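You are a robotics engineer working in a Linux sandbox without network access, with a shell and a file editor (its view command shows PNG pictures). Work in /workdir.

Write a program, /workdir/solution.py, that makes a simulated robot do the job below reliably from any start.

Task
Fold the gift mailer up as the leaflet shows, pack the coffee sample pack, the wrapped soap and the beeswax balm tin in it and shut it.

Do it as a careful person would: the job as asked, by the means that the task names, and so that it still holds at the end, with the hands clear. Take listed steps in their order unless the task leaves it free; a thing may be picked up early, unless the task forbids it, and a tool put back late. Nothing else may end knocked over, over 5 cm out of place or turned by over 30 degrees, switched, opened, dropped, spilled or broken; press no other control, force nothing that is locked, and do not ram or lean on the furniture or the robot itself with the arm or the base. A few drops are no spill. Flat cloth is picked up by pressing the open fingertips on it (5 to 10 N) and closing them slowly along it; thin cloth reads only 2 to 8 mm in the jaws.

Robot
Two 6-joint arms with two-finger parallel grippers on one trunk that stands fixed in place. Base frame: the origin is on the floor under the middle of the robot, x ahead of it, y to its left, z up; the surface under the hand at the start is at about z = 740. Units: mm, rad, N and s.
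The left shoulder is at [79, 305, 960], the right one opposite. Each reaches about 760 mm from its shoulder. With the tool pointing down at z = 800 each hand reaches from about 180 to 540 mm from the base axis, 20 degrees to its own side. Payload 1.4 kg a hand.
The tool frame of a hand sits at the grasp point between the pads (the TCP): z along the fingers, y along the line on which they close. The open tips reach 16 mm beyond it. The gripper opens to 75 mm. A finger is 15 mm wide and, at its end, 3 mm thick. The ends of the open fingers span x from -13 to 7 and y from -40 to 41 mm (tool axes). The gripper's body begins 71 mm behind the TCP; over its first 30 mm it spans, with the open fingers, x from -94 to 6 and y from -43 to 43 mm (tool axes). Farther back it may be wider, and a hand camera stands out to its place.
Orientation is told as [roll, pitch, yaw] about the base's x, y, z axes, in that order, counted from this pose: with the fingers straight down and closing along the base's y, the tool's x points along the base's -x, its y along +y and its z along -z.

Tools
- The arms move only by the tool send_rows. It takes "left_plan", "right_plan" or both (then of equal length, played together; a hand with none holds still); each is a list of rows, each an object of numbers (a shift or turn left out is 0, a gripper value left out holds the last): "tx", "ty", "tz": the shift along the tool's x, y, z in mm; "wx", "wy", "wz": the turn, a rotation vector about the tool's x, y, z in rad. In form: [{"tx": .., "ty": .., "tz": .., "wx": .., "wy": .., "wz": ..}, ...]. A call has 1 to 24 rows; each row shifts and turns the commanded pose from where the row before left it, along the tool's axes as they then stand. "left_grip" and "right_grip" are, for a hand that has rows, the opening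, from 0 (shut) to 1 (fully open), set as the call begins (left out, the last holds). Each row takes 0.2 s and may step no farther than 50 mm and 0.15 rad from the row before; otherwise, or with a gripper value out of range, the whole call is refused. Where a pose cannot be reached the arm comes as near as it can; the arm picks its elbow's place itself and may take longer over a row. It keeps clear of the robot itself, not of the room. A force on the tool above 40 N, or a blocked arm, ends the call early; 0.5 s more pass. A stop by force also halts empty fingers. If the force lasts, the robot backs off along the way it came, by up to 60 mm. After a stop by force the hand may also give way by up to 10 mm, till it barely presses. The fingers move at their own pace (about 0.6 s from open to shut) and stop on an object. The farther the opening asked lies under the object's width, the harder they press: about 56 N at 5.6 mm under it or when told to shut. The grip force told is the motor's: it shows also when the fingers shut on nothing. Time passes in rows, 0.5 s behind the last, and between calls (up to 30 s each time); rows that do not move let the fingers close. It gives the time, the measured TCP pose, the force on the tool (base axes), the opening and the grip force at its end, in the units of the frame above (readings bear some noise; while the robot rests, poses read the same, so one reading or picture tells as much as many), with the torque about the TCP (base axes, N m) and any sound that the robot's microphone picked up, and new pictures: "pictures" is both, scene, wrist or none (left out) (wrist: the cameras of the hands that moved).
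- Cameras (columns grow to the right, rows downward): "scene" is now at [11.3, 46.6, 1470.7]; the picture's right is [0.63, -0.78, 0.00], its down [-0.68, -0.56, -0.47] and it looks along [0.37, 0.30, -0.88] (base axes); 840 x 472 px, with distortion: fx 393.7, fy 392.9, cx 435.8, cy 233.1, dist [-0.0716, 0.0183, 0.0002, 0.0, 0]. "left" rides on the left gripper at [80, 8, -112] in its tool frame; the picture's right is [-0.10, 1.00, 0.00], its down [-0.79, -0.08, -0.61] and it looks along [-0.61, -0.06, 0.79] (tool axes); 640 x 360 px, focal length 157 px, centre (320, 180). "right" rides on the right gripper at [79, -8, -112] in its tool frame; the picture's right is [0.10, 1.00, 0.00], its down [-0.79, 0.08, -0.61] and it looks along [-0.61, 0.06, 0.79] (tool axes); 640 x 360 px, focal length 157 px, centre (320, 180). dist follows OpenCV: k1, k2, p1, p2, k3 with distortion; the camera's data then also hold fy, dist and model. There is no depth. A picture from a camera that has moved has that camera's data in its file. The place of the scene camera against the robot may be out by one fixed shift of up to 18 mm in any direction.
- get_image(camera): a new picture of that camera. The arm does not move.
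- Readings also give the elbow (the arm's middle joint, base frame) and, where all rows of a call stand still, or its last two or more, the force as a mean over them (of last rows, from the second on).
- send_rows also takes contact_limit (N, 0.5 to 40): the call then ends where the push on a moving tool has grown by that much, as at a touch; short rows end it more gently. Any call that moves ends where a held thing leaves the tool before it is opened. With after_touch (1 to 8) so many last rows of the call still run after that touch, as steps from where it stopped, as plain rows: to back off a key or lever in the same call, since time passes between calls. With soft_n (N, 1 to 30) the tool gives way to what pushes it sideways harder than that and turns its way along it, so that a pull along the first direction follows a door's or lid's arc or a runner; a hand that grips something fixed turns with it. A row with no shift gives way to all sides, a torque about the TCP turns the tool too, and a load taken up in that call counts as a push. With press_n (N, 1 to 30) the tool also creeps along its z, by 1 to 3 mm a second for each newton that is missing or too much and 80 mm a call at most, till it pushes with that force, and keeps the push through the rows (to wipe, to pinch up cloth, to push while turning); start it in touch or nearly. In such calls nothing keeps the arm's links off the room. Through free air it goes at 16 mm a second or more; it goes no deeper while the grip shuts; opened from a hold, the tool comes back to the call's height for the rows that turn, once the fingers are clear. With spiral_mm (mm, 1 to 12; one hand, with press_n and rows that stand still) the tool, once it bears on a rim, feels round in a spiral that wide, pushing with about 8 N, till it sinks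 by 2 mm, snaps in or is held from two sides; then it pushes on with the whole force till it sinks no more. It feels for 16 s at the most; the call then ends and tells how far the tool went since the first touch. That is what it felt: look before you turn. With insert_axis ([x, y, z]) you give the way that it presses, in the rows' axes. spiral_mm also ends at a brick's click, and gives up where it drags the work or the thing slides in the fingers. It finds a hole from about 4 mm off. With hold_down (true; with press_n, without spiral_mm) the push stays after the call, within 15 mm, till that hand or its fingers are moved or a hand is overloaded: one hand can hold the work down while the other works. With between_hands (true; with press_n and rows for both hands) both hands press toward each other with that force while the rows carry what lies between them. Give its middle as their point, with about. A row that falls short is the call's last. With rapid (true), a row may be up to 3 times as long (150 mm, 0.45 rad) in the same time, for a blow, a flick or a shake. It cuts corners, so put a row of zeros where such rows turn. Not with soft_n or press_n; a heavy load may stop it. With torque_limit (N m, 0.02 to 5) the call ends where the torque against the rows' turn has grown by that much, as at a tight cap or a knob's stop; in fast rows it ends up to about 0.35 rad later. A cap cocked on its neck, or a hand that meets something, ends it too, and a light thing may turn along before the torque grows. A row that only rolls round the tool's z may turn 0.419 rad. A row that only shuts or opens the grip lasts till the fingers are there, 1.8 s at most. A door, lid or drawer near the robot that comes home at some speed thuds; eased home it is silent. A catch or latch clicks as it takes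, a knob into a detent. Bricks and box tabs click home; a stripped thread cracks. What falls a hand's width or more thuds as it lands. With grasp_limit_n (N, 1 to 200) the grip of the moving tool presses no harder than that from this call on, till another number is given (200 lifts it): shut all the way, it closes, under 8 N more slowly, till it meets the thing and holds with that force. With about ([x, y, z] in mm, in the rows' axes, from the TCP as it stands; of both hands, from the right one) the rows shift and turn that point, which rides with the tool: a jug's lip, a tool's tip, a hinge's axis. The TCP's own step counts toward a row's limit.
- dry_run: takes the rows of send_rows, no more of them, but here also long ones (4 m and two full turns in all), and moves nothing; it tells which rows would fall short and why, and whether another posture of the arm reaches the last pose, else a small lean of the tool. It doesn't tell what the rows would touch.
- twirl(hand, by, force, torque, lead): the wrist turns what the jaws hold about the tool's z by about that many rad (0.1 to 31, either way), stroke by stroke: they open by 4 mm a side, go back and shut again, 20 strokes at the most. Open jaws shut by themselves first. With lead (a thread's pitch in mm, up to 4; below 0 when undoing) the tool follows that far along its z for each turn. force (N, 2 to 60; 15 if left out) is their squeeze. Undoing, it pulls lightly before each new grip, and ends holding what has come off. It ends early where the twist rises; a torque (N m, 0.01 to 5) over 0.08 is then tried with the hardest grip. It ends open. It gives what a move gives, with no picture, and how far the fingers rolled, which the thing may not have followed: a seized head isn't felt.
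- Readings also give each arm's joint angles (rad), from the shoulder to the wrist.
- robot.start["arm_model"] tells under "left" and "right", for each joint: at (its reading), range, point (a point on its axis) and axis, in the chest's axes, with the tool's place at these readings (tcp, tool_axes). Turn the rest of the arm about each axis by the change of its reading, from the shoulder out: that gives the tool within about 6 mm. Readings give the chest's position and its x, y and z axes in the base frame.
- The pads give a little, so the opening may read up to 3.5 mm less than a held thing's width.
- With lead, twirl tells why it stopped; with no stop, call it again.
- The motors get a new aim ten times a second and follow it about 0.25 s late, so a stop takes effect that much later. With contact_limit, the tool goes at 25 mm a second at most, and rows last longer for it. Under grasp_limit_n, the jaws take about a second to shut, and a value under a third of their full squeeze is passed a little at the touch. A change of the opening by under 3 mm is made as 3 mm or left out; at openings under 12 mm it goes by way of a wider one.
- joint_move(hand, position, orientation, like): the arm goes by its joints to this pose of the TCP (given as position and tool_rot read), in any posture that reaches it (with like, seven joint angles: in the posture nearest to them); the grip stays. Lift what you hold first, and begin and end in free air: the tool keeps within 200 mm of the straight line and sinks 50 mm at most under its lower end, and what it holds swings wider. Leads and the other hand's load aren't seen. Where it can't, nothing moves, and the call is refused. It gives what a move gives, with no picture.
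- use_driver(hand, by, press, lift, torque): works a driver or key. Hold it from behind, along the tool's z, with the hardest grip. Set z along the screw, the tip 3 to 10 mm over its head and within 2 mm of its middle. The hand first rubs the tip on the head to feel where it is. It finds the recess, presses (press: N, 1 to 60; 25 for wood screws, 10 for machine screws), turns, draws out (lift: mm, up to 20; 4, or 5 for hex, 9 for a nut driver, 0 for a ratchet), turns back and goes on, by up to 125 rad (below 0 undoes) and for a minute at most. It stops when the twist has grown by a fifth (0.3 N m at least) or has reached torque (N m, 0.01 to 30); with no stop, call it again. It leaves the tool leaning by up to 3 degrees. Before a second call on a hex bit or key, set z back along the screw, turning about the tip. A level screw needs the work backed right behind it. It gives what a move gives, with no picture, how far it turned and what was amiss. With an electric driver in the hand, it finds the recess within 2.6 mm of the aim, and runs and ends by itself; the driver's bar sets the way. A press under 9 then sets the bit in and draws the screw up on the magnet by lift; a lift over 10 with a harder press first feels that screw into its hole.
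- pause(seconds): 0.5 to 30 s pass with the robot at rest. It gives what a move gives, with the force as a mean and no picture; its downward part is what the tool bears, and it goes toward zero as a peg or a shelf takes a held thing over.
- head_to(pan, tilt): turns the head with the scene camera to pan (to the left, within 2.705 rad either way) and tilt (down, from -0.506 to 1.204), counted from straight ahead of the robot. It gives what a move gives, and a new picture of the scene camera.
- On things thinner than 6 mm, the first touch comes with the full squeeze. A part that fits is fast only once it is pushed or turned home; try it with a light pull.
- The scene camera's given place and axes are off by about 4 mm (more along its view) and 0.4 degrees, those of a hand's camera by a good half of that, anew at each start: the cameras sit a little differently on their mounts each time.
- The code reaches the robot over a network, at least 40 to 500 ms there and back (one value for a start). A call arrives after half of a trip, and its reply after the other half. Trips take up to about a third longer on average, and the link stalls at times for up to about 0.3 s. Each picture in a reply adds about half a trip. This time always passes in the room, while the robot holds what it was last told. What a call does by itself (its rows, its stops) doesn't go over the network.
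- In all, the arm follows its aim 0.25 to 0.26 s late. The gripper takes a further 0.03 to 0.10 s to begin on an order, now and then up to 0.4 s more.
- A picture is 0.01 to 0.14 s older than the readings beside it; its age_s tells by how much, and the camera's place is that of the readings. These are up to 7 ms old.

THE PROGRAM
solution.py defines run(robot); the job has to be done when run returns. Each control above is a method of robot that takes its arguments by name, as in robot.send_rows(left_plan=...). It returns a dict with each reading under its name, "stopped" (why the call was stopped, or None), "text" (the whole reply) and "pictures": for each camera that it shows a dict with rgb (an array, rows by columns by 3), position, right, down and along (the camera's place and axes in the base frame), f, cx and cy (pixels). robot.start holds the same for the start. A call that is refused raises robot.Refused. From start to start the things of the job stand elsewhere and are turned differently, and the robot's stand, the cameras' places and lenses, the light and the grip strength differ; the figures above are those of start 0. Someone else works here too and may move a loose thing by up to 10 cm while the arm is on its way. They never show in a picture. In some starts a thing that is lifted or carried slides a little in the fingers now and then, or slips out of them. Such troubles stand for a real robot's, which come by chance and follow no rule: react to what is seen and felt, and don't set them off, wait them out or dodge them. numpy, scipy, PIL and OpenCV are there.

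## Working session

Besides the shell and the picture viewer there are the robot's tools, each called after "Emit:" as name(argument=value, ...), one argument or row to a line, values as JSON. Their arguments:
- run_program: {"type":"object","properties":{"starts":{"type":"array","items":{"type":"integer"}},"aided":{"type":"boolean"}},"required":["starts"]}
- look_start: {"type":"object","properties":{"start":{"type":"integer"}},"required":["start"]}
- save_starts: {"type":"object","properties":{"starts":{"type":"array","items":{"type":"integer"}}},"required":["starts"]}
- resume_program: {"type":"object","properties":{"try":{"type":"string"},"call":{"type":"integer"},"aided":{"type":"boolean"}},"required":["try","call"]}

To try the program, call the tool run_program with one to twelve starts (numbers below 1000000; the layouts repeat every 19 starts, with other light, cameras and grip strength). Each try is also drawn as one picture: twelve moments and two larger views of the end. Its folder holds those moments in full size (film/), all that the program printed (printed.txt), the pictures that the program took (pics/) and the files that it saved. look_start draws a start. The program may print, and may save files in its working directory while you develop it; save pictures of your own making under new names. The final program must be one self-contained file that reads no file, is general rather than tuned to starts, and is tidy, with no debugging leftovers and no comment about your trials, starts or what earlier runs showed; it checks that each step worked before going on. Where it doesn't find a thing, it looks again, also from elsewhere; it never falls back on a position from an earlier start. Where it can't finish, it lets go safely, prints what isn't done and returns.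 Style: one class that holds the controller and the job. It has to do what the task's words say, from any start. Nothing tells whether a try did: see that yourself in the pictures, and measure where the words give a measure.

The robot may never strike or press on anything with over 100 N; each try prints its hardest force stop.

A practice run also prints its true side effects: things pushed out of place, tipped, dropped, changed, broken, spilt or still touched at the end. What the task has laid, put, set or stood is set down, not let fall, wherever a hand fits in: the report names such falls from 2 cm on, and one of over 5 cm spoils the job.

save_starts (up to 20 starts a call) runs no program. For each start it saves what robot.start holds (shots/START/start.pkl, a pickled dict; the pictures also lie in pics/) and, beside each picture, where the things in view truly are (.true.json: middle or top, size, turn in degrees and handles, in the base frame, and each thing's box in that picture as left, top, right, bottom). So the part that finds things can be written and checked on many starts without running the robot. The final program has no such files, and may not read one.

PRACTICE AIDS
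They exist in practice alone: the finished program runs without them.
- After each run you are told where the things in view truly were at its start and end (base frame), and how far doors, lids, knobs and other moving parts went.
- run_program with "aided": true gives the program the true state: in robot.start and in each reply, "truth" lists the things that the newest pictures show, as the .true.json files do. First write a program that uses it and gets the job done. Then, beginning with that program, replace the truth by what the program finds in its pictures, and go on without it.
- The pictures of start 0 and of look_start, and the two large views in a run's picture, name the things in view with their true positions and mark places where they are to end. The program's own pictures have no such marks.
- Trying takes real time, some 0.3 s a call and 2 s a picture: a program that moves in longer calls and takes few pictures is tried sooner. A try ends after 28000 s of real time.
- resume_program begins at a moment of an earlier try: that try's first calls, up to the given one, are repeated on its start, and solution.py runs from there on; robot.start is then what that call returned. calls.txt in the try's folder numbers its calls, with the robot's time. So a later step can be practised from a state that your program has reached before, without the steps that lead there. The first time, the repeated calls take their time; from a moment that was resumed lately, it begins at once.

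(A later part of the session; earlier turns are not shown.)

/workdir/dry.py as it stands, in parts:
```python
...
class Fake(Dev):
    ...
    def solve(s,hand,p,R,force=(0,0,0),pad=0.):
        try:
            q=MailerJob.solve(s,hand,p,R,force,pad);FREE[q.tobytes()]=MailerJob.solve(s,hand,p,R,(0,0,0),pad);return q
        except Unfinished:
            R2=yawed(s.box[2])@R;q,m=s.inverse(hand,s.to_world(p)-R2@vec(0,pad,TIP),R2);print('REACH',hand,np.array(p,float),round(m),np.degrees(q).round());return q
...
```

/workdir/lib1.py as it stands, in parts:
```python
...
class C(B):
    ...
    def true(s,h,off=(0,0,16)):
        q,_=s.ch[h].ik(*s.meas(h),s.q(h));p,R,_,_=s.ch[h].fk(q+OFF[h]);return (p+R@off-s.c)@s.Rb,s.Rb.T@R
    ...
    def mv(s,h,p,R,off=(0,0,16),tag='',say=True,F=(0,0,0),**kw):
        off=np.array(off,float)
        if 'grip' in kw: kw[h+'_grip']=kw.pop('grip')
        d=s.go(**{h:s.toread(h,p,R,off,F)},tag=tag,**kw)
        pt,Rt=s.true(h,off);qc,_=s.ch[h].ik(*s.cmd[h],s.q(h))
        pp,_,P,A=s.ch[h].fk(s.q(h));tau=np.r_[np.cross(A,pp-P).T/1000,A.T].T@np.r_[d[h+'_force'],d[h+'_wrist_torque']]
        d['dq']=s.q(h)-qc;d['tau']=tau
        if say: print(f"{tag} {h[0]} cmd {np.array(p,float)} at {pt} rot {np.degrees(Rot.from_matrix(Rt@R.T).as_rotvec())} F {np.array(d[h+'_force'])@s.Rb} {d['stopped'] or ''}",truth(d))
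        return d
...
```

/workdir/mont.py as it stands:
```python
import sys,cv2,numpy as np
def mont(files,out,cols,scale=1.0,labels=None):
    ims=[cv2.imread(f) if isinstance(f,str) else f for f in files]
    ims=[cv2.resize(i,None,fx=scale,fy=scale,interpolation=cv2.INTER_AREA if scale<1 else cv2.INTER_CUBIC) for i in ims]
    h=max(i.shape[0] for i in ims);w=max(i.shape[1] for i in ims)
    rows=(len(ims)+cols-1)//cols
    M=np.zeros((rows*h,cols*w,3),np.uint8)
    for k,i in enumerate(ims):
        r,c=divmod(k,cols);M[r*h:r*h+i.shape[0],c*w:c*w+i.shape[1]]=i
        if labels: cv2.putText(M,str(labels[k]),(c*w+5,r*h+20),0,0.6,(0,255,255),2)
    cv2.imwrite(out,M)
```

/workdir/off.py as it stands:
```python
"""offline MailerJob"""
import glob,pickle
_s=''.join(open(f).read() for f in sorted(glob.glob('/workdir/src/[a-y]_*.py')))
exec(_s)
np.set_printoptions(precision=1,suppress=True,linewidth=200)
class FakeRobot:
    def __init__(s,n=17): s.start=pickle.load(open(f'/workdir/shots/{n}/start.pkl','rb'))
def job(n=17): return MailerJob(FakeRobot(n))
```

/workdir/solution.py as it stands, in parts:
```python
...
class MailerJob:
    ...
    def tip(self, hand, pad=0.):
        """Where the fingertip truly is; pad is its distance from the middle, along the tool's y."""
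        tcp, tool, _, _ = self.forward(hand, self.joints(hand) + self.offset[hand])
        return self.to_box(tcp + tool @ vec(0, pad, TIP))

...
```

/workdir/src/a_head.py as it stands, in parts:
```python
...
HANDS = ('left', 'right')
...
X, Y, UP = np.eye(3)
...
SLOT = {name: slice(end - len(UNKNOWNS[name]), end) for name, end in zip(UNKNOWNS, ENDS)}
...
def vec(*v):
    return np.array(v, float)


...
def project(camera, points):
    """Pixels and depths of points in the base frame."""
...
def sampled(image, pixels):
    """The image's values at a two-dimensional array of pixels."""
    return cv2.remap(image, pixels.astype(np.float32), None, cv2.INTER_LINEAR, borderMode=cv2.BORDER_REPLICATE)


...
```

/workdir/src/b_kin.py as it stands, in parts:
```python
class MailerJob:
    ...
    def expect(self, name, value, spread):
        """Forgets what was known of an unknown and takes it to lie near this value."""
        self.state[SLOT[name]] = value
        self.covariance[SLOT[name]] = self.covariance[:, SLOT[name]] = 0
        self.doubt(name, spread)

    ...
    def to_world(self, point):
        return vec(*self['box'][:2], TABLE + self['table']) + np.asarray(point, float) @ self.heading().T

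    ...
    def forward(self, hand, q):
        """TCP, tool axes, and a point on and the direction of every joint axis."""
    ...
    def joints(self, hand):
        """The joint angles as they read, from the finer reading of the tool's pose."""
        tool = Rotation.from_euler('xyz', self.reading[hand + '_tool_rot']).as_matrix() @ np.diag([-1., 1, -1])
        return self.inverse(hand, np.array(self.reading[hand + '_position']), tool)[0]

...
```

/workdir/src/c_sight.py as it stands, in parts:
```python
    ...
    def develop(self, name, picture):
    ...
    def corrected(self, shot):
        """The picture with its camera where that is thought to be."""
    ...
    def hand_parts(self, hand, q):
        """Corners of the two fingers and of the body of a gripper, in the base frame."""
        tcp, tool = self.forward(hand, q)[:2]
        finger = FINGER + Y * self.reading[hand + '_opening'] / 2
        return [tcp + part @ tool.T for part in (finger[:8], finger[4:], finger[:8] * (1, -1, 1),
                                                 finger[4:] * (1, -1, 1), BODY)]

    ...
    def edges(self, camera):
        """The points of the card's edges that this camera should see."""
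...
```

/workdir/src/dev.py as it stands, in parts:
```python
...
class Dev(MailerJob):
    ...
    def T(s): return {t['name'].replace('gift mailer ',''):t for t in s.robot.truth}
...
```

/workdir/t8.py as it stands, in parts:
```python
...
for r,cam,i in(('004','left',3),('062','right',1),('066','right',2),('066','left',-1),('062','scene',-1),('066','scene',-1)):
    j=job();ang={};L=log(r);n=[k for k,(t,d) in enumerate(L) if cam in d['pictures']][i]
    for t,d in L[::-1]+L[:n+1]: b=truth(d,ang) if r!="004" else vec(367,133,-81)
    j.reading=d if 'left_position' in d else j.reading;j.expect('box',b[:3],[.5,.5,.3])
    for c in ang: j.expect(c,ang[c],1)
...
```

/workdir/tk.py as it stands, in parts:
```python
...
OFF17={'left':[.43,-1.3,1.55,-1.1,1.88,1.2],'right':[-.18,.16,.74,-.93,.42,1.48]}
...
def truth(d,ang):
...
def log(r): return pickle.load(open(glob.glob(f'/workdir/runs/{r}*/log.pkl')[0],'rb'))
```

View /workdir/v/a.png

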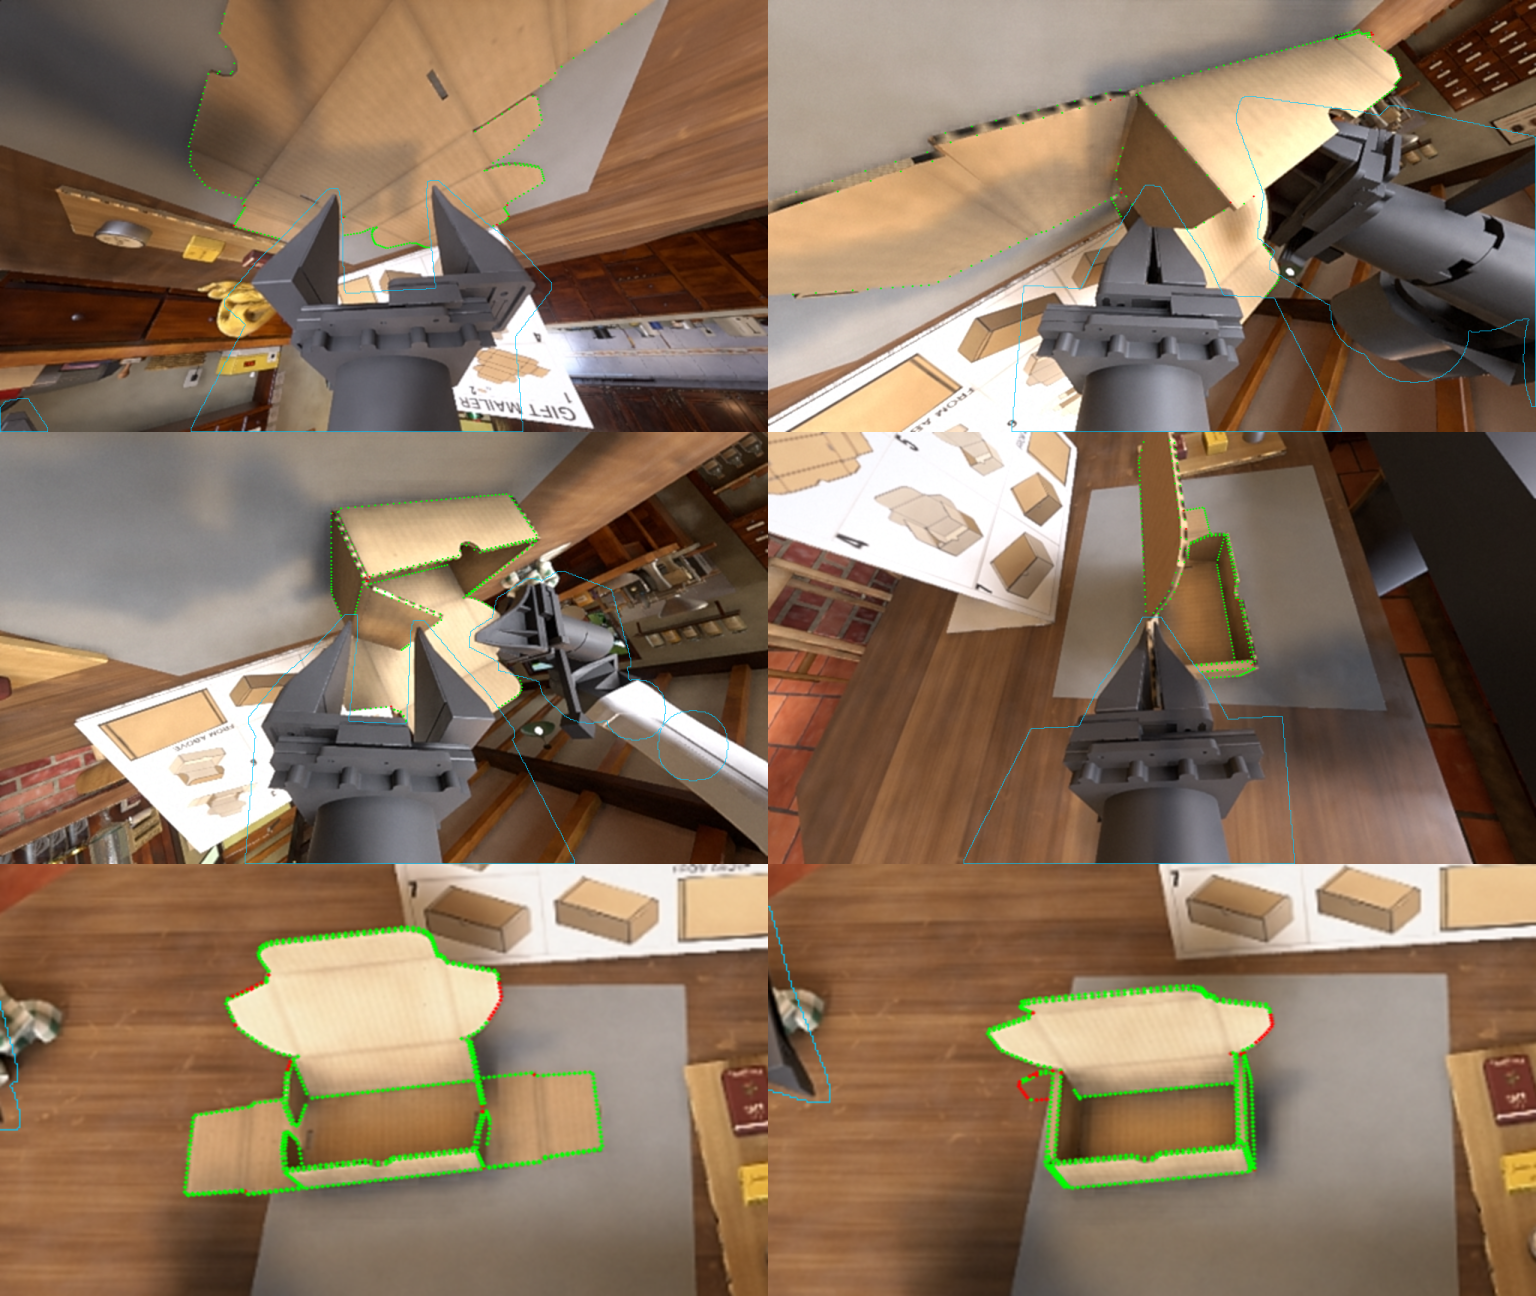

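```bash
cd /workdir && cat > t9.py <<'E'
from tk import *
out=[]
for r in ['004']+['%03d'%i for i in list(range(39,56))+list(range(58,80))]:
    L=log(r);ang={}
    if int(r)>=62 or 42<=int(r)<=61: ang={f'{s} {e} ear':88 for s in('left','right') for e in('front','back')} if r not in('062','061','058') else {}
    for t,d in L[::-1]: truth(d,ang)
    lastq=None
    for k,(t,d) in enumerate(L):
        b=truth(d,ang) if r!='004' else vec(367,133,-81,0)
        cam=[c for c in d['pictures'] if c in HANDS]
        if not cam or b is None or b[3] or 'left_position' not in d: continue
        cam=cam[0];j=job();j.reading=d;q=j.joints(cam)
        if lastq is not None and np.abs(q-lastq).max()<.06: continue
        lastq=q
        j.expect('box',b[:3],[.4,.4,.25]);j.expect('table',0,.3);j.expect(cam+' camera',0,.001)
        for c in ang: j.expect(c,ang[c],.7)
        for h in HANDS: j.expect(h,OFF17[h],1.)
        s=j.develop(cam,d['pictures'][cam]);g=j.fit([s])
        c=j.corrected(s);e=j.edges(c)
        if g<.85 or e['weight'].sum()<60: continue
        I=np.linalg.inv(j.covariance[SLOT[cam],SLOT[cam]]);x=j[cam];Id=I-np.eye(6);eta=I@x-np.array(OFF17[cam])
        out.append(dict(r=r,k=k,h=cam,q=s['q'],x=x,I=Id,eta=eta,F=np.array(d[cam+'_force']),M=np.array(d[cam+'_wrist_torque']),op=d[cam+'_opening']))
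pickle.dump(out,open('kin17.pkl','wb'))
for h in HANDS:
    x=np.array([o['x'] for o in out if o['h']==h]);np.set_printoptions(precision=2);print(h,len(x),x.mean(0),x.std(0))
E
time python t9.py
```

```text
left 76 [ 0.74 -1.24  1.37 -1.28  1.96  1.38] [0.28 0.23 0.18 0.27 0.33 0.31]
right 316 [-0.07 -0.08  0.71 -0.81  0.52  1.53] [0.22 0.28 0.21 0.25 0.34 0.26]
real	0m32.478s
user	1m3.215s
sys	0m0.859s
```

```bash
cd /workdir && cat > t10.py <<'E'
from tk import *
np.set_printoptions(precision=2)
D=pickle.load(open('kin17.pkl','rb'));j=job()
def tau(o):
    tcp,R,P,A=j.forward(o['h'],o['q']);g=-UP*9.81e-3
    m=lambda c,first:np.cross(A,c-P)@g*(np.arange(6)<first)
    hand=m(tcp+R@vec(-35,0,-105),6)*.9+m(P[4],4)*.4+m(P[3],3)*.4+m((P[2]+P[3])/2,3)*.6+m(P[2],2)*.8+m((P[1]+P[2])/2,2)*.6
    ext=np.cross(A,tcp-P)@o['F']/1000+A@o['M']
    return hand,ext,np.cross(A,tcp+R[:,2]*16-P)*np.pi/180
for h in HANDS:
    E=[o for o in D if o['h']==h];T=[tau(o) for o in E]
    print(h,'grav sd',np.std([t[0] for t in T],0),'mean',np.mean([t[0] for t in T],0),'ext sd',np.std([t[1] for t in T],0))
    for name,fs in (('const',[]),('grav',[lambda t,o:t[0]]),('ext',[lambda t,o:t[1]]),('grav+ext',[lambda t,o:t[0],lambda t,o:t[1]]),('sum',[lambda t,o:t[0]+t[1]]),('sum+sign',[lambda t,o:t[0]+t[1],lambda t,o:np.tanh((t[0]+t[1])/vec(.5,.5,.5,.1,.1,.1))]),('sum+q',[lambda t,o:t[0]+t[1],lambda t,o:o['q']])):
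        B=[np.hstack([np.eye(6)]+[np.diag(f(t,o)) for f in fs]) for t,o in zip(T,E)]
        W=[np.linalg.inv(np.linalg.inv(o['I']+1e-3*np.eye(6))+.15**2*np.eye(6)) for o in E];y=[np.linalg.solve(o['I']+.05*np.eye(6),o['eta']+.05*o['x']) for o in E]
        c=np.linalg.solve(sum(b.T@w@b for b,w in zip(B,W))+1e-2*np.eye(B[0].shape[1]),sum(b.T@w@v for b,w,v in zip(B,W,y)))
        r=np.array([o['x']-b@c for o,b in zip(E,B)]);tip=np.array([v@t[2] for v,t in zip(r,T)])
        print(' ',name,'res',r.std(0),'tip',tip.std(0),'coef',*c[6:].reshape(-1,6))
E
python t10.py
```

```text
left grav sd [0.   1.78 0.65 0.42 0.19 0.02] mean [ 0.    7.27  3.84  0.5   0.23 -0.01] ext sd [0.58 1.24 0.97 0.5  0.39 0.11]
  const res [0.28 0.23 0.18 0.27 0.33 0.31] tip [1.04 1.31 1.15] coef
  grav res [0.28 0.2  0.18 0.27 0.33 0.32] tip [1.01 1.27 1.1 ] coef [ 0.    0.07  0.    0.28 -0.23 -3.18]
  ext res [0.28 0.22 0.18 0.27 0.3  0.31] tip [1.02 1.34 0.94] coef [-0.    0.06  0.    0.03  0.19 -0.16]
  grav+ext res [0.28 0.18 0.18 0.26 0.3  0.31] tip [0.99 1.32 0.79] coef [ 0.    0.08 -0.01  0.35 -0.26 -3.27] [ 0.02  0.07 -0.03  0.14  0.22 -0.46]
  sum res [0.28 0.18 0.19 0.26 0.32 0.31] tip [1.02 1.33 0.83] coef [-0.01  0.08 -0.05  0.21  0.12 -0.33]
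  sum+sign res [0.27 0.18 0.19 0.26 0.32 0.3 ] tip [1.05 1.28 0.84] coef [-0.24  0.08 -0.05  0.23  0.13 -1.53] [ 0.25 -0.32  0.16  0.   -0.    0.2 ]
  sum+q res [0.29 0.19 0.2  0.25 0.31 0.31] tip [1.   1.31 0.81] coef [ 0.01  0.07 -0.01  0.12  0.22 -0.38] [-0.11  0.24  0.2  -0.03  0.13  0.01]
right grav sd [0.   1.55 0.47 0.29 0.16 0.03] mean [ 0.   10.79  5.11  0.84  0.12 -0.  ] ext sd [0.81 1.45 1.41 0.86 0.32 0.13]
  const res [0.22 0.28 0.21 0.25 0.34 0.26] tip [1.71 1.25 1.67] coef
  grav res [0.22 0.28 0.22 0.24 0.36 0.27] tip [1.63 1.22 1.49] coef [ 0.    0.07 -0.05  0.24 -0.97  1.39]
  ext res [0.21 0.28 0.28 0.29 0.33 0.26] tip [1.62 1.17 1.46] coef [ 0.07  0.01  0.1  -0.21  0.35 -0.29]
  grav+ext res [0.21 0.27 0.27 0.28 0.36 0.27] tip [1.5  1.07 1.28] coef [ 0.    0.06 -0.01  0.23 -1.17  1.31] [ 0.09  0.02  0.08 -0.18  0.33 -0.19]
  sum res [0.21 0.27 0.22 0.26 0.34 0.26] tip [1.71 1.15 1.45] coef [ 0.11  0.05  0.02 -0.07 -0.05 -0.12]
  sum+sign res [0.21 0.27 0.22 0.26 0.34 0.26] tip [1.68 1.15 1.44] coef [ 0.07  0.05  0.02 -0.1   0.16 -0.31] [ 0.07 -0.22  0.61  0.04 -0.16  0.04]
  sum+q res [0.2  0.27 0.27 0.28 0.35 0.26] tip [1.33 1.09 1.24] coef [ 0.11  0.01  0.08 -0.17  0.31 -0.24] [-0.34  0.57  0.28 -0.04  0.43 -0.06]
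```

```bash
cd /workdir
cat > t11.py <<'E'
from tk import *
import json
np.set_printoptions(precision=2)
def TT(s): return {t['name']:t for f in glob.glob(f'shots/{s}/pics/*.true.json') for t in json.load(open(f))['things']}
if __name__=='__main__':
  print(sorted(set(n for s in range(19) for n in TT(s) if 'mailer' not in n)))
  for s in range(19):
    j=job(s);T=TT(s);m=T['gift mailer'];j.expect('box',[*m['centre'][:2],m['yaw']],1);o=[]
    sh=j.develop('scene',j.reading['pictures']['scene'])
    def col(P,sh=sh):
        p=project(sh,np.array(P,float))[0];ok=sampled(sh['hidden'],p[None])[0]==0
        return np.median(sampled(sh['tones'],p[None])[0][ok],0) if ok.any() else np.zeros(3)
    G=np.array([(x,y,3) for x in range(-70,71,10) for y in range(-90,230,10)]);g=np.array([(x,y,0) for x in range(-12,13,3) for y in range(-12,13,3)])
    ref=col([(x,y,880) for x in range(90,140,10) for y in range(-150,150,10)]);print(s,'ref',ref,'card',col(j.to_world(G))-ref*(0,1,1),*[f"{n[:4]} {col(g+T[n]['centre']+vec(0,0,8))-ref*(0,1,1)}" for n in('coffee sample pack','wrapped soap','beeswax balm tin') if n in T],end=' ')
    sh=j.develop('left',j.reading['pictures']['left']);r=np.median(sh['tones'][310:350,300:350].reshape(-1,3),0);print('L',r[1:],col(j.to_world(G),sh)[1:]-r[1:])
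E
python t11.py
```

```text
['beeswax balm tin', 'coffee sample pack', 'goods board', 'wrapped soap']
0 ref [4.16 0.22 0.12] card [4.92 0.56 0.58] coff [4.37 0.69 0.35] wrap [5.19 1.07 1.44] bees [4.93 0.68 0.73] L [-0.08 -0.14] [0.87 0.81]
1 ref [ 4.01  0.14 -0.03] card [4.76 0.48 0.5 ] coff [ 0.   -0.14  0.03] wrap [4.61 0.84 1.  ] bees [4.48 0.79 0.8 ] L [-0.19 -0.24] [0.95 0.82]
2 ref [ 4.07 -0.14 -0.22] card [4.97 0.67 0.69] coff [4.23 0.67 0.32] wrap [4.69 0.86 1.1 ] bees [5.07 0.26 0.36] L [-0.14 -0.24] [0.87 0.8 ]
3 ref [ 4.12  0.09 -0.06] card [5.1  0.56 0.59] coff [4.37 0.95 0.43] wrap [5.26 1.35 1.78] bees [5.38 0.27 0.36] L [-0.31 -0.35] [0.73 0.64]
4 ref [ 4.28 -0.02 -0.15] card [5.18 0.64 0.67] coff [4.1  0.91 0.39] wrap [5.18 1.4  1.79] bees [5.17 0.3  0.38] L [-0.19 -0.25] [0.85 0.78]
5 ref [ 4.08  0.04 -0.13] card [4.99 0.45 0.48] coff [4.27 0.91 0.42] wrap [5.1  1.38 1.79] bees [4.96 0.25 0.34] L [-0.24 -0.27] [0.73 0.66]
6 ref [ 4.23  0.13 -0.07] card [5.21 0.59 0.61] coff [4.37 0.93 0.43] wrap [5.28 1.31 1.73] bees [5.3  0.29 0.38] L [-0.35 -0.33] [0.88 0.77]
7 ref [ 3.93  0.12 -0.03] card [4.92 0.6  0.64] coff [4.21 0.98 0.48] wrap [5.14 1.37 1.8 ] bees [5.23 0.28 0.38] L [-0.07 -0.14] [0.73 0.69]
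8 ref [ 4.12  0.09 -0.03] card [5.14 0.63 0.66] coff [4.34 0.9  0.42] wrap [5.27 1.35 1.76] bees [5.32 0.29 0.38] L [-0.08 -0.13] [0.78 0.73]
9 ref [ 3.88  0.14 -0.03] card [4.72 0.66 0.66] coff [ 0.   -0.14  0.03] wrap [4.8  1.34 1.71] bees [4.75 0.27 0.35] L [-0.05 -0.14] [0.83 0.78]
10 ref [ 4.07 -0.   -0.15] card [5.04 0.62 0.63] coff [4.27 0.95 0.44] wrap [5.11 1.31 1.68] bees [5.15 0.42 0.48] L [-0.2  -0.21] [0.82 0.72]
11 ref [ 4.2  -0.02 -0.12] card [5.3  0.56 0.58] coff [4.5  0.96 0.44] wrap [5.34 1.34 1.79] bees [5.44 0.31 0.42] L [-0.21 -0.22] [0.71 0.64]
12 ref [ 4.13  0.12 -0.02] card [4.95 0.63 0.66] coff [4.32 0.92 0.48] wrap [5.09 1.28 1.62] bees [5.02 0.41 0.47] L [-0.18 -0.27] [0.92 0.86]
13 ref [ 4.04 -0.08 -0.19] card [4.9  0.64 0.64] coff [3.9  0.86 0.36] wrap [5.   1.41 1.79] bees [0.   0.08 0.19] L [-0.09 -0.17] [0.82 0.75]
14 ref [ 3.9  -0.05 -0.15] card [4.8  0.64 0.69] coff [4.   0.93 0.42] wrap [4.95 1.37 1.81] bees [4.85 0.39 0.48] L [-0.17 -0.19] [0.8  0.75]
15 ref [ 3.93  0.08 -0.09] card [4.65 0.66 0.65] coff [4.09 1.   0.42] wrap [4.94 1.38 1.82] bees [4.76 0.33 0.4 ] L [-0.05 -0.14] [0.64 0.61]
16 ref [ 4.09  0.01 -0.09] card [4.71 0.77 0.76] coff [4.28 0.8  0.37] wrap [4.77 1.01 1.3 ] bees [4.51 0.37 0.45] L [-0.19 -0.21] [0.96 0.87]
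17 ref [ 3.96  0.1  -0.02] card [4.86 0.7  0.71] coff [4.19 1.   0.48] wrap [4.93 1.37 1.79] bees [4.5  0.35 0.42] L [-0.09 -0.14] [0.74 0.69]
18 ref [ 3.95  0.09 -0.08] card [4.79 0.65 0.64] coff [3.65 0.76 0.33] wrap [ 4.68 -0.14 -0.09] bees [4.52 0.44 0.5 ] L [-0.22 -0.25] [0.88 0.8 ]
```

```bash
cd /workdir && python - <<'E'
from tk import *
L=log('068');ims=[]
for t,d in L:
    for c,p in d['pictures'].items():
        if t in('pick','up','set'): ims.append(p['rgb'][20:260,160:480,::-1].copy())
s=[d for t,d in L if 'scene' in d['pictures']]
for d in (s[0],s[2],s[-1]): ims.append(cv2.resize(d['pictures']['scene']['rgb'][150:310,310:523,::-1],(320,240),interpolation=cv2.INTER_CUBIC))
mont(ims,'v/a.png',4,1.15)
E
```

```text
(no output)
```

View /workdir/v/a.png

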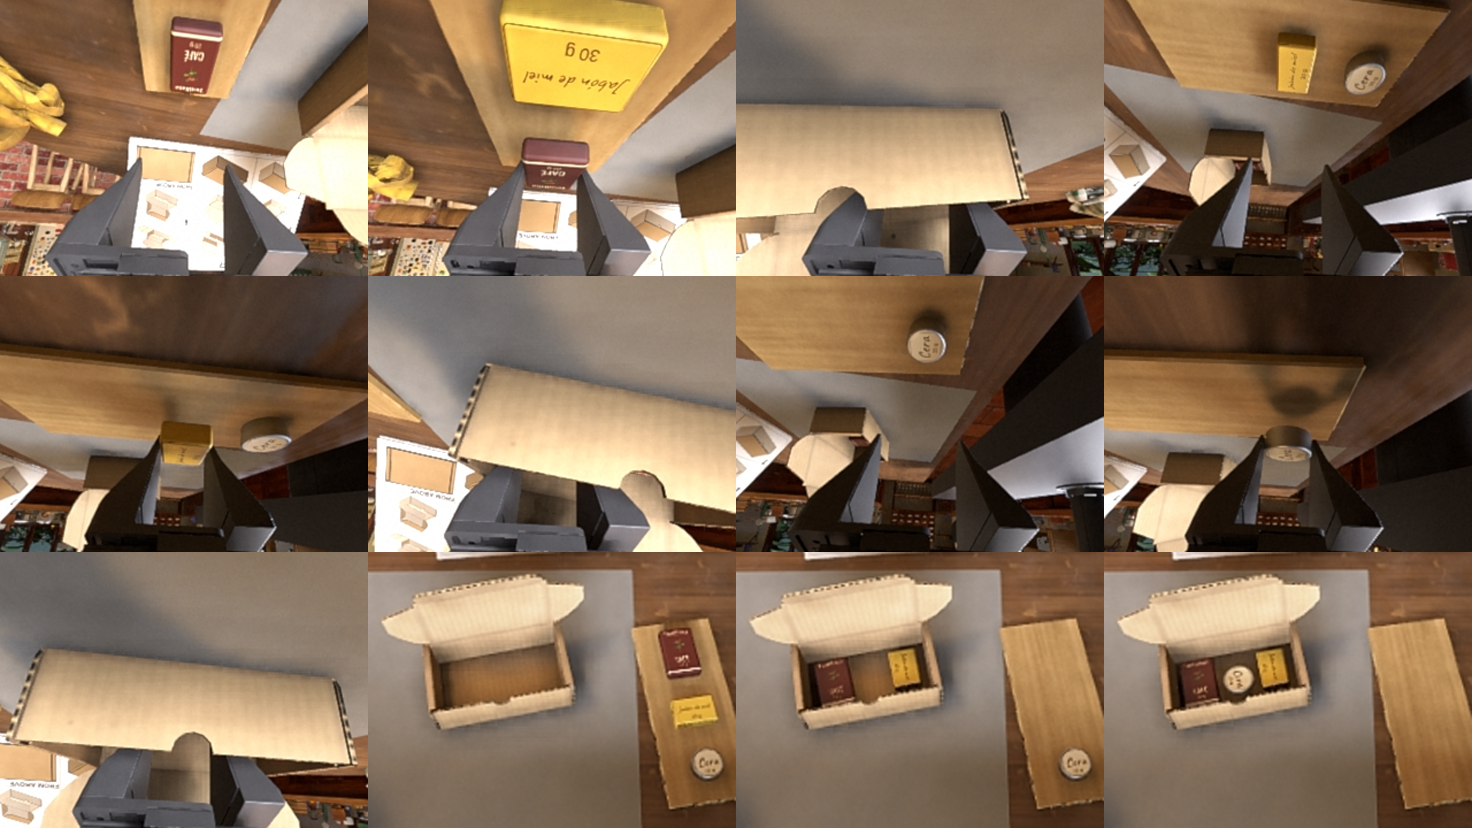

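```bash
cd /workdir && ls && cat src/a_head.py src/b_kin.py
```

```text
L.py
cam.py
dry.py
dv.py
e1.py
e10.py
e2.py
e3.py
e4.py
e5.py
e6.py
e7.py
e8.py
e9.py
err.py
err2.py
fit0.py
fitguard.py
fr.py
fr2.py
fs.py
g.sh
geo.py
guard.npy
guard_data.pkl
kin.py
kin17.pkl
lay.py
lib0.py
lib1.py
mk.py
mont.py
off.py
old
pics
plot.py
runs
shots
show.py
solution.py
src
start0
t1.py
t10.py
t11.py
t2.py
t3.py
t4.py
t5.py
t6.py
t7.py
t8.py
t9.py
tk.py
v
x
"""Folds the gift mailer, packs the three goods and shuts the lid. Units: mm, N, s and, unless told, degrees."""
import cv2
import numpy as np
from scipy.spatial.transform import Rotation

HANDS = ('left', 'right')
JOINTS = [0, 1, 3, 4, 5, 6]                          # the readings' third joint is a dummy
STIFFNESS = np.array([80., 80, 80, 10, 10, 10])      # N m per rad
PLATFORM = (155, 880)                                # x and z of the front edge of the robot's own platform
TABLE = 740.
CARD = 2.7
TIP = 16.
X, Y, UP = np.eye(3)

# The blank, in its own frame: x to the right, y towards the lid, z up from the table.
# name: (parent, point on the crease, crease axis, outline)
EAR = [(85.3, 100), (105, 98.5), (130.3, 83.2), (130.3, 55.8), (126, 51.8), (85.3, 51.8)]
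WING = [(77.5, 105), (88, 107), (97, 112.5), (106, 122.5), (114, 133.5), (122, 146), (122, 174.8), (77.5, 190.7)]
PANELS = {
    'base': (None, (0, 0), (1, 0), [(-88.2, -49), (88.2, -49), (88.2, 49), (-88.2, 49)]),
    'front wall': ('base', (0, -49), (-1, 0), [(85.3, -49), (85.3, -101.7), (10.3, -101.7), (7.2, -94.5), (0, -91.5),
                                               (-7.2, -94.5), (-10.3, -101.7), (-85.3, -101.7), (-85.3, -49)]),
    'back wall': ('base', (0, 49), (1, 0), [(85.3, 49), (85.3, 101.9), (-85.3, 101.9), (-85.3, 49)]),
    'lid': ('back wall', (0, 101.9), (1, 0), [(78, 101.9), (78, 196.8), (-78, 196.8), (-78, 101.9)]),
    'tuck flap': ('lid', (0, 196.8), (1, 0), [(73, 196.8), (73, 227), (70, 235), (63, 241), (54, 243.7), (-54, 243.7),
                                              (-63, 241), (-70, 235), (-73, 227), (-73, 196.8)]),
    **{f'{side} {name}': (parent.format(side), (s * x, 0), (0, -s), [(s * u, v) for u, v in outline])
       for side, s in (('left', -1), ('right', 1)) for name, parent, x, outline in (
           ('front ear', 'front wall', 85, [(u, -v) for u, v in EAR]),
           ('back ear', 'back wall', 85, EAR),
           ('lid wing', 'lid', 77.5, WING),
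           ('outer wall', 'base', 88.2, [(88.2, -49.8), (141.4, -49.8), (141.4, 49.8), (88.2, 49.8)]),
           ('wall top', '{} outer wall', 141.4, [(141.4, -45.8), (148.1, -45.5), (148.1, 45.5), (141.4, 45.8)]),
           ('inner wall', '{} wall top', 148.1, [(148.1, -45.5), (200, -43.2), (200, 43.2), (148.1, 45.5)]))}}
CREASES = list(PANELS)[1:]

# What is estimated from the pictures, with the spread that it has at first.
UNKNOWNS = {
    'box': [10, 10, 4],                              # x, y and yaw of the mailer's base
    'table': [2],                                    # how far the table's top lies above TABLE
    'left': [1.8] * 6, 'right': [1.8] * 6,           # true joint angles less their readings
    'scene camera': [9, 9, 9, .4, .4, .4],           # shift and turn of each camera, in its own axes
    'left camera': [1.3, 1.3, 2, .2, .2, .2], 'right camera': [1.3, 1.3, 2, .2, .2, .2],
    **{name: [.3] for name in CREASES}}
ENDS = np.cumsum([len(spreads) for spreads in UNKNOWNS.values()])
SLOT = {name: slice(end - len(UNKNOWNS[name]), end) for name, end in zip(UNKNOWNS, ENDS)}

# Spheres (link, x, y, z, radius) round the arm in its neutral posture, from the TCP.
NEUTRAL = np.array([0, 0, np.pi / 2, np.pi / 2, np.pi / 2, 0])
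SPHERES = np.array([
    [5, -91, 0, 123, 8], [5, -42, -1, 122, 4], [5, 44, 0, 156, 34], [5, 12, 47, 2, 6], [5, 21, 47, 27, 3],
    [5, -1, 59, 59, 7], [5, 59, 67, 59, 3], [5, 88, 57, 57, 9], [5, -1, 30, 94, 2], [5, 93, 15, 96, 5],
    [5, 10, -36, -18, 7], [5, -9, -33, 9, 5], [5, 9, -65, 61, 4], [5, 37, -47, 50, 5], [5, 86, -59, 60, 9],
    [5, 6, -40, 88, 2], [5, 89, -23, 74, 8], [4, 85, -1, 164, 30], [3, 115, -1, 161, 32], [3, 113, -1, 183, 33],
    [3, 53, -1, 224, 48], [2, 57, 23, 247, 26], [2, 41, -1, 236, 45], [2, -14, -6, 225, 28], [2, -64, 4, 234, 29],
    [2, -153, -3, 240, 26]], float)
# Corners, in tool axes, of the +y finger when it is shut and of the gripper's body.
FINGER = np.array([(x, y, z) for z, back, thick in ((16, -5, 3), (-34, -49, 18), (-50, -94, 24), (-71, -94, 28))
                   for x in (7, back) for y in (0, thick)], float)
BODY = np.array([(x, y, z) for x in (7, -94) for y in (-50, 50) for z in (-71, -150)], float)


def vec(*v):
    return np.array(v, float)


def unit(v):
    return v / np.maximum(np.linalg.norm(v, axis=-1, keepdims=True), 1e-9)


def sin(degrees):
    return np.sin(np.radians(degrees))


def cos(degrees):
    return np.cos(np.radians(degrees))


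def rotation(axis, angle):
    """Rotation matrix about a unit axis, by an angle in rad."""
    k = np.array([[0, -axis[2], axis[1]], [axis[2], 0, -axis[0]], [-axis[1], axis[0], 0]])
    return np.eye(3) + np.sin(angle) * k + (1 - np.cos(angle)) * k @ k


def turned(axis, degrees):
    return rotation(axis, np.radians(degrees))


def rotvec(matrix):
    return Rotation.from_matrix(matrix).as_rotvec()


def attitude(camera, lean_x=0., lean_y=0.):
    """Axes of a tool that points down, its camera towards that bearing, its top leaning so along x and y."""
    lean = Rotation.from_rotvec(np.radians([-lean_y, lean_x, 0])).as_matrix()
    return lean @ turned(UP, camera) @ np.diag([1., -1, -1])


def panel_frames(angles):
    """Rotation and shift that take each panel from the flat blank to where these crease angles put it."""
    frames = {'base': (np.eye(3), np.zeros(3))}
    for name in CREASES:
        parent, point, axis, _ = PANELS[name]
        turn, shift = frames[parent]
        pivot = vec(*point, CARD / 2)
        fold = turned(vec(*axis, 0), angles.get(name, 0.))
        frames[name] = turn @ fold, shift + turn @ (pivot - fold @ pivot)
    return frames


def project(camera, points):
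    """Pixels and depths of points in the base frame."""
    local = (points - camera['place']) @ camera['axes'].T
    flat = local[..., :2] / np.maximum(local[..., 2:], 1)
    square = np.minimum((flat ** 2).sum(-1, keepdims=True), 3)
    k1, k2 = camera['dist'][:2]
    return flat * (1 + k1 * square + k2 * square ** 2) * camera['focal'] + camera['centre'], local[..., 2]


def sampled(image, pixels):
    """The image's values at a two-dimensional array of pixels."""
    return cv2.remap(image, pixels.astype(np.float32), None, cv2.INTER_LINEAR, borderMode=cv2.BORDER_REPLICATE)


class Unfinished(Exception):
    """A step that could not be done."""


class MailerJob:
    """Drives the arms and does the job. Poses are those of a fingertip, in the frame of the mailer's base."""

    def __init__(self, robot):
        self.robot = robot
        self.reading = robot.start
        self.chain = {hand: self.read_chain(robot.start['arm_model'][hand]) for hand in HANDS}
        for hand in HANDS:
            self.chain[hand]['neutral'] = self.forward(hand, NEUTRAL)
        self.mount = {hand: self.read_mount(hand) for hand in HANDS}
        self.aim = {hand: self.joints(hand) for hand in HANDS}  # commanded joint angles
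        self.state = np.zeros(ENDS[-1])
        self.covariance = np.diag(np.concatenate(list(UNKNOWNS.values())) ** 2)
        self.random = np.random.default_rng(0)
        self.trace_blank()
        self.clicks = 0

    # ---- What is known

    def __getitem__(self, name):
        values = self.state[SLOT[name]]
        return values[0] if len(values) == 1 else values.copy()

    def expect(self, name, value, spread):
        """Forgets what was known of an unknown and takes it to lie near this value."""
        self.state[SLOT[name]] = value
        self.covariance[SLOT[name]] = self.covariance[:, SLOT[name]] = 0
        self.doubt(name, spread)

    def doubt(self, name, spread):
        index = np.arange(len(self.state))[SLOT[name]]
        self.covariance[index, index] += np.square(spread)

    def frames(self):
        return panel_frames({name: self[name] for name in CREASES})

    def heading(self):
        return turned(UP, self['box'][2])

    def to_world(self, point):
        return vec(*self['box'][:2], TABLE + self['table']) + np.asarray(point, float) @ self.heading().T

    def to_box(self, point):
        return (np.asarray(point, float) - self.to_world((0, 0, 0))) @ self.heading()

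    # ---- Kinematics

    def read_chain(self, model):
        chest = vec(0, 0, self.reading['chest position'][2])
        axes = np.array(model['axis'], float)[JOINTS]
        u, _, v = np.linalg.svd(np.array(model['tool_axes']).T)
        return dict(at=np.array(model['at'])[JOINTS], limits=np.array(model['range'])[JOINTS],
                    points=np.array(model['point'])[JOINTS] + chest, tcp=np.array(model['tcp']) + chest,
                    axes=unit(axes), tool=u @ v)

    def read_mount(self, hand):
        """Place and axes of a hand's camera in its tool frame."""
        tcp, tool = self.forward(hand, self.joints(hand))[:2]
        picture = self.reading['pictures'][hand]
        return (picture['position'] - tcp) @ tool, np.array([picture[k] for k in ('right', 'down', 'along')]) @ tool

    def forward(self, hand, q):
        """TCP, tool axes, and a point on and the direction of every joint axis."""
        chain = self.chain[hand]
        turn, shift, points, axes = np.eye(3), np.zeros(3), [], []
        for point, axis, change in zip(chain['points'], chain['axes'], q - chain['at']):
            points.append(turn @ point + shift)
            axes.append(turn @ axis)
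            step = rotation(axis, change)
            turn, shift = turn @ step, shift + turn @ (point - step @ point)
        return turn @ chain['tcp'] + shift, turn @ chain['tool'], np.array(points), np.array(axes)

    def inverse(self, hand, tcp, tool):
        """Joint angles for a pose, elbow up, and how many degrees are left to the nearest limit (below 0: too far)."""
        origin, _, points, axes = self.chain[hand]['neutral']
        middle = vec(points[5, 0], points[0, 1], points[4, 2])          # where the last two axes meet
        wrist = tcp - tool @ ((origin - middle) * (-1, 1, -1)) - points[0]
        bearing = np.arctan2(wrist[1], wrist[0])
        back = rotation(UP, -bearing)
        wrist, tool = back @ wrist + points[0], back @ tool
        pitch, swing = np.arctan2(-tool[0, 2], -tool[2, 2]), np.arcsin(np.clip(tool[1, 2], -1, 1))
        spin = rotation(X, -swing) @ rotation(Y, -pitch) @ tool
        upper, fore, span, last = (complex(v[2], v[0]) for v in (
            points[2] - points[1], points[3] - points[2], wrist - points[1], middle - points[3]))
        span -= last * np.exp(1j * pitch)
        cosine = (abs(span) ** 2 - abs(upper) ** 2 - abs(fore) ** 2) / (2 * abs(upper) * abs(fore))
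        elbow = np.arccos(np.clip(cosine, -1, 1)) - np.angle(fore / upper)
        shoulder = np.angle(span / (upper + fore * np.exp(1j * elbow)))
        q = NEUTRAL + vec(bearing * axes[0, 2], shoulder, elbow, pitch - shoulder - elbow, swing * axes[4, 0],
                          np.arctan2(-spin[0, 1], spin[1, 1]) * axes[5, 2])
        limits = self.chain[hand]['limits']
        return q, min(np.degrees(np.minimum(q - limits[:, 0], limits[:, 1] - q).min()), 200 * (.98 - cosine))

    def joints(self, hand):
        """The joint angles as they read, from the finer reading of the tool's pose."""
        tool = Rotation.from_euler('xyz', self.reading[hand + '_tool_rot']).as_matrix() @ np.diag([-1., 1, -1])
        return self.inverse(hand, np.array(self.reading[hand + '_position']), tool)[0]

    def misreading(self, hand, q):
        """What has to be added to the joints' readings to get their true angles, in rad."""
        return np.radians(self[hand])

    def posture(self, hand):
        q = self.joints(hand)
        return q + self.misreading(hand, q)

    def spheres(self, hand, q):
        origin, _, points, axes = self.chain[hand]['neutral']
        turn, shift, centres = np.eye(3), np.zeros(3), np.zeros((len(SPHERES), 3))
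        for link, (point, axis, change) in enumerate(zip(points, axes, q - NEUTRAL)):
            step = rotation(axis, change)
            turn, shift = turn @ step, shift + turn @ (point - step @ point)
            mine = SPHERES[:, 0] == link
            centres[mine] = (origin + SPHERES[mine, 1:4]) @ turn.T + shift
        return centres

    def arm_gap(self, left, right):
        distance = np.linalg.norm(self.spheres('left', left)[:, None] - self.spheres('right', right), axis=2)
        return (distance - SPHERES[:, 4] - SPHERES[:, 4][:, None]).min()

    def platform_gap(self, hand, q):
        centres = self.spheres(hand, q)
        return (np.linalg.norm(np.maximum(centres[:, [0, 2]] - PLATFORM, 0), axis=1) - SPHERES[:, 4]).min()
```

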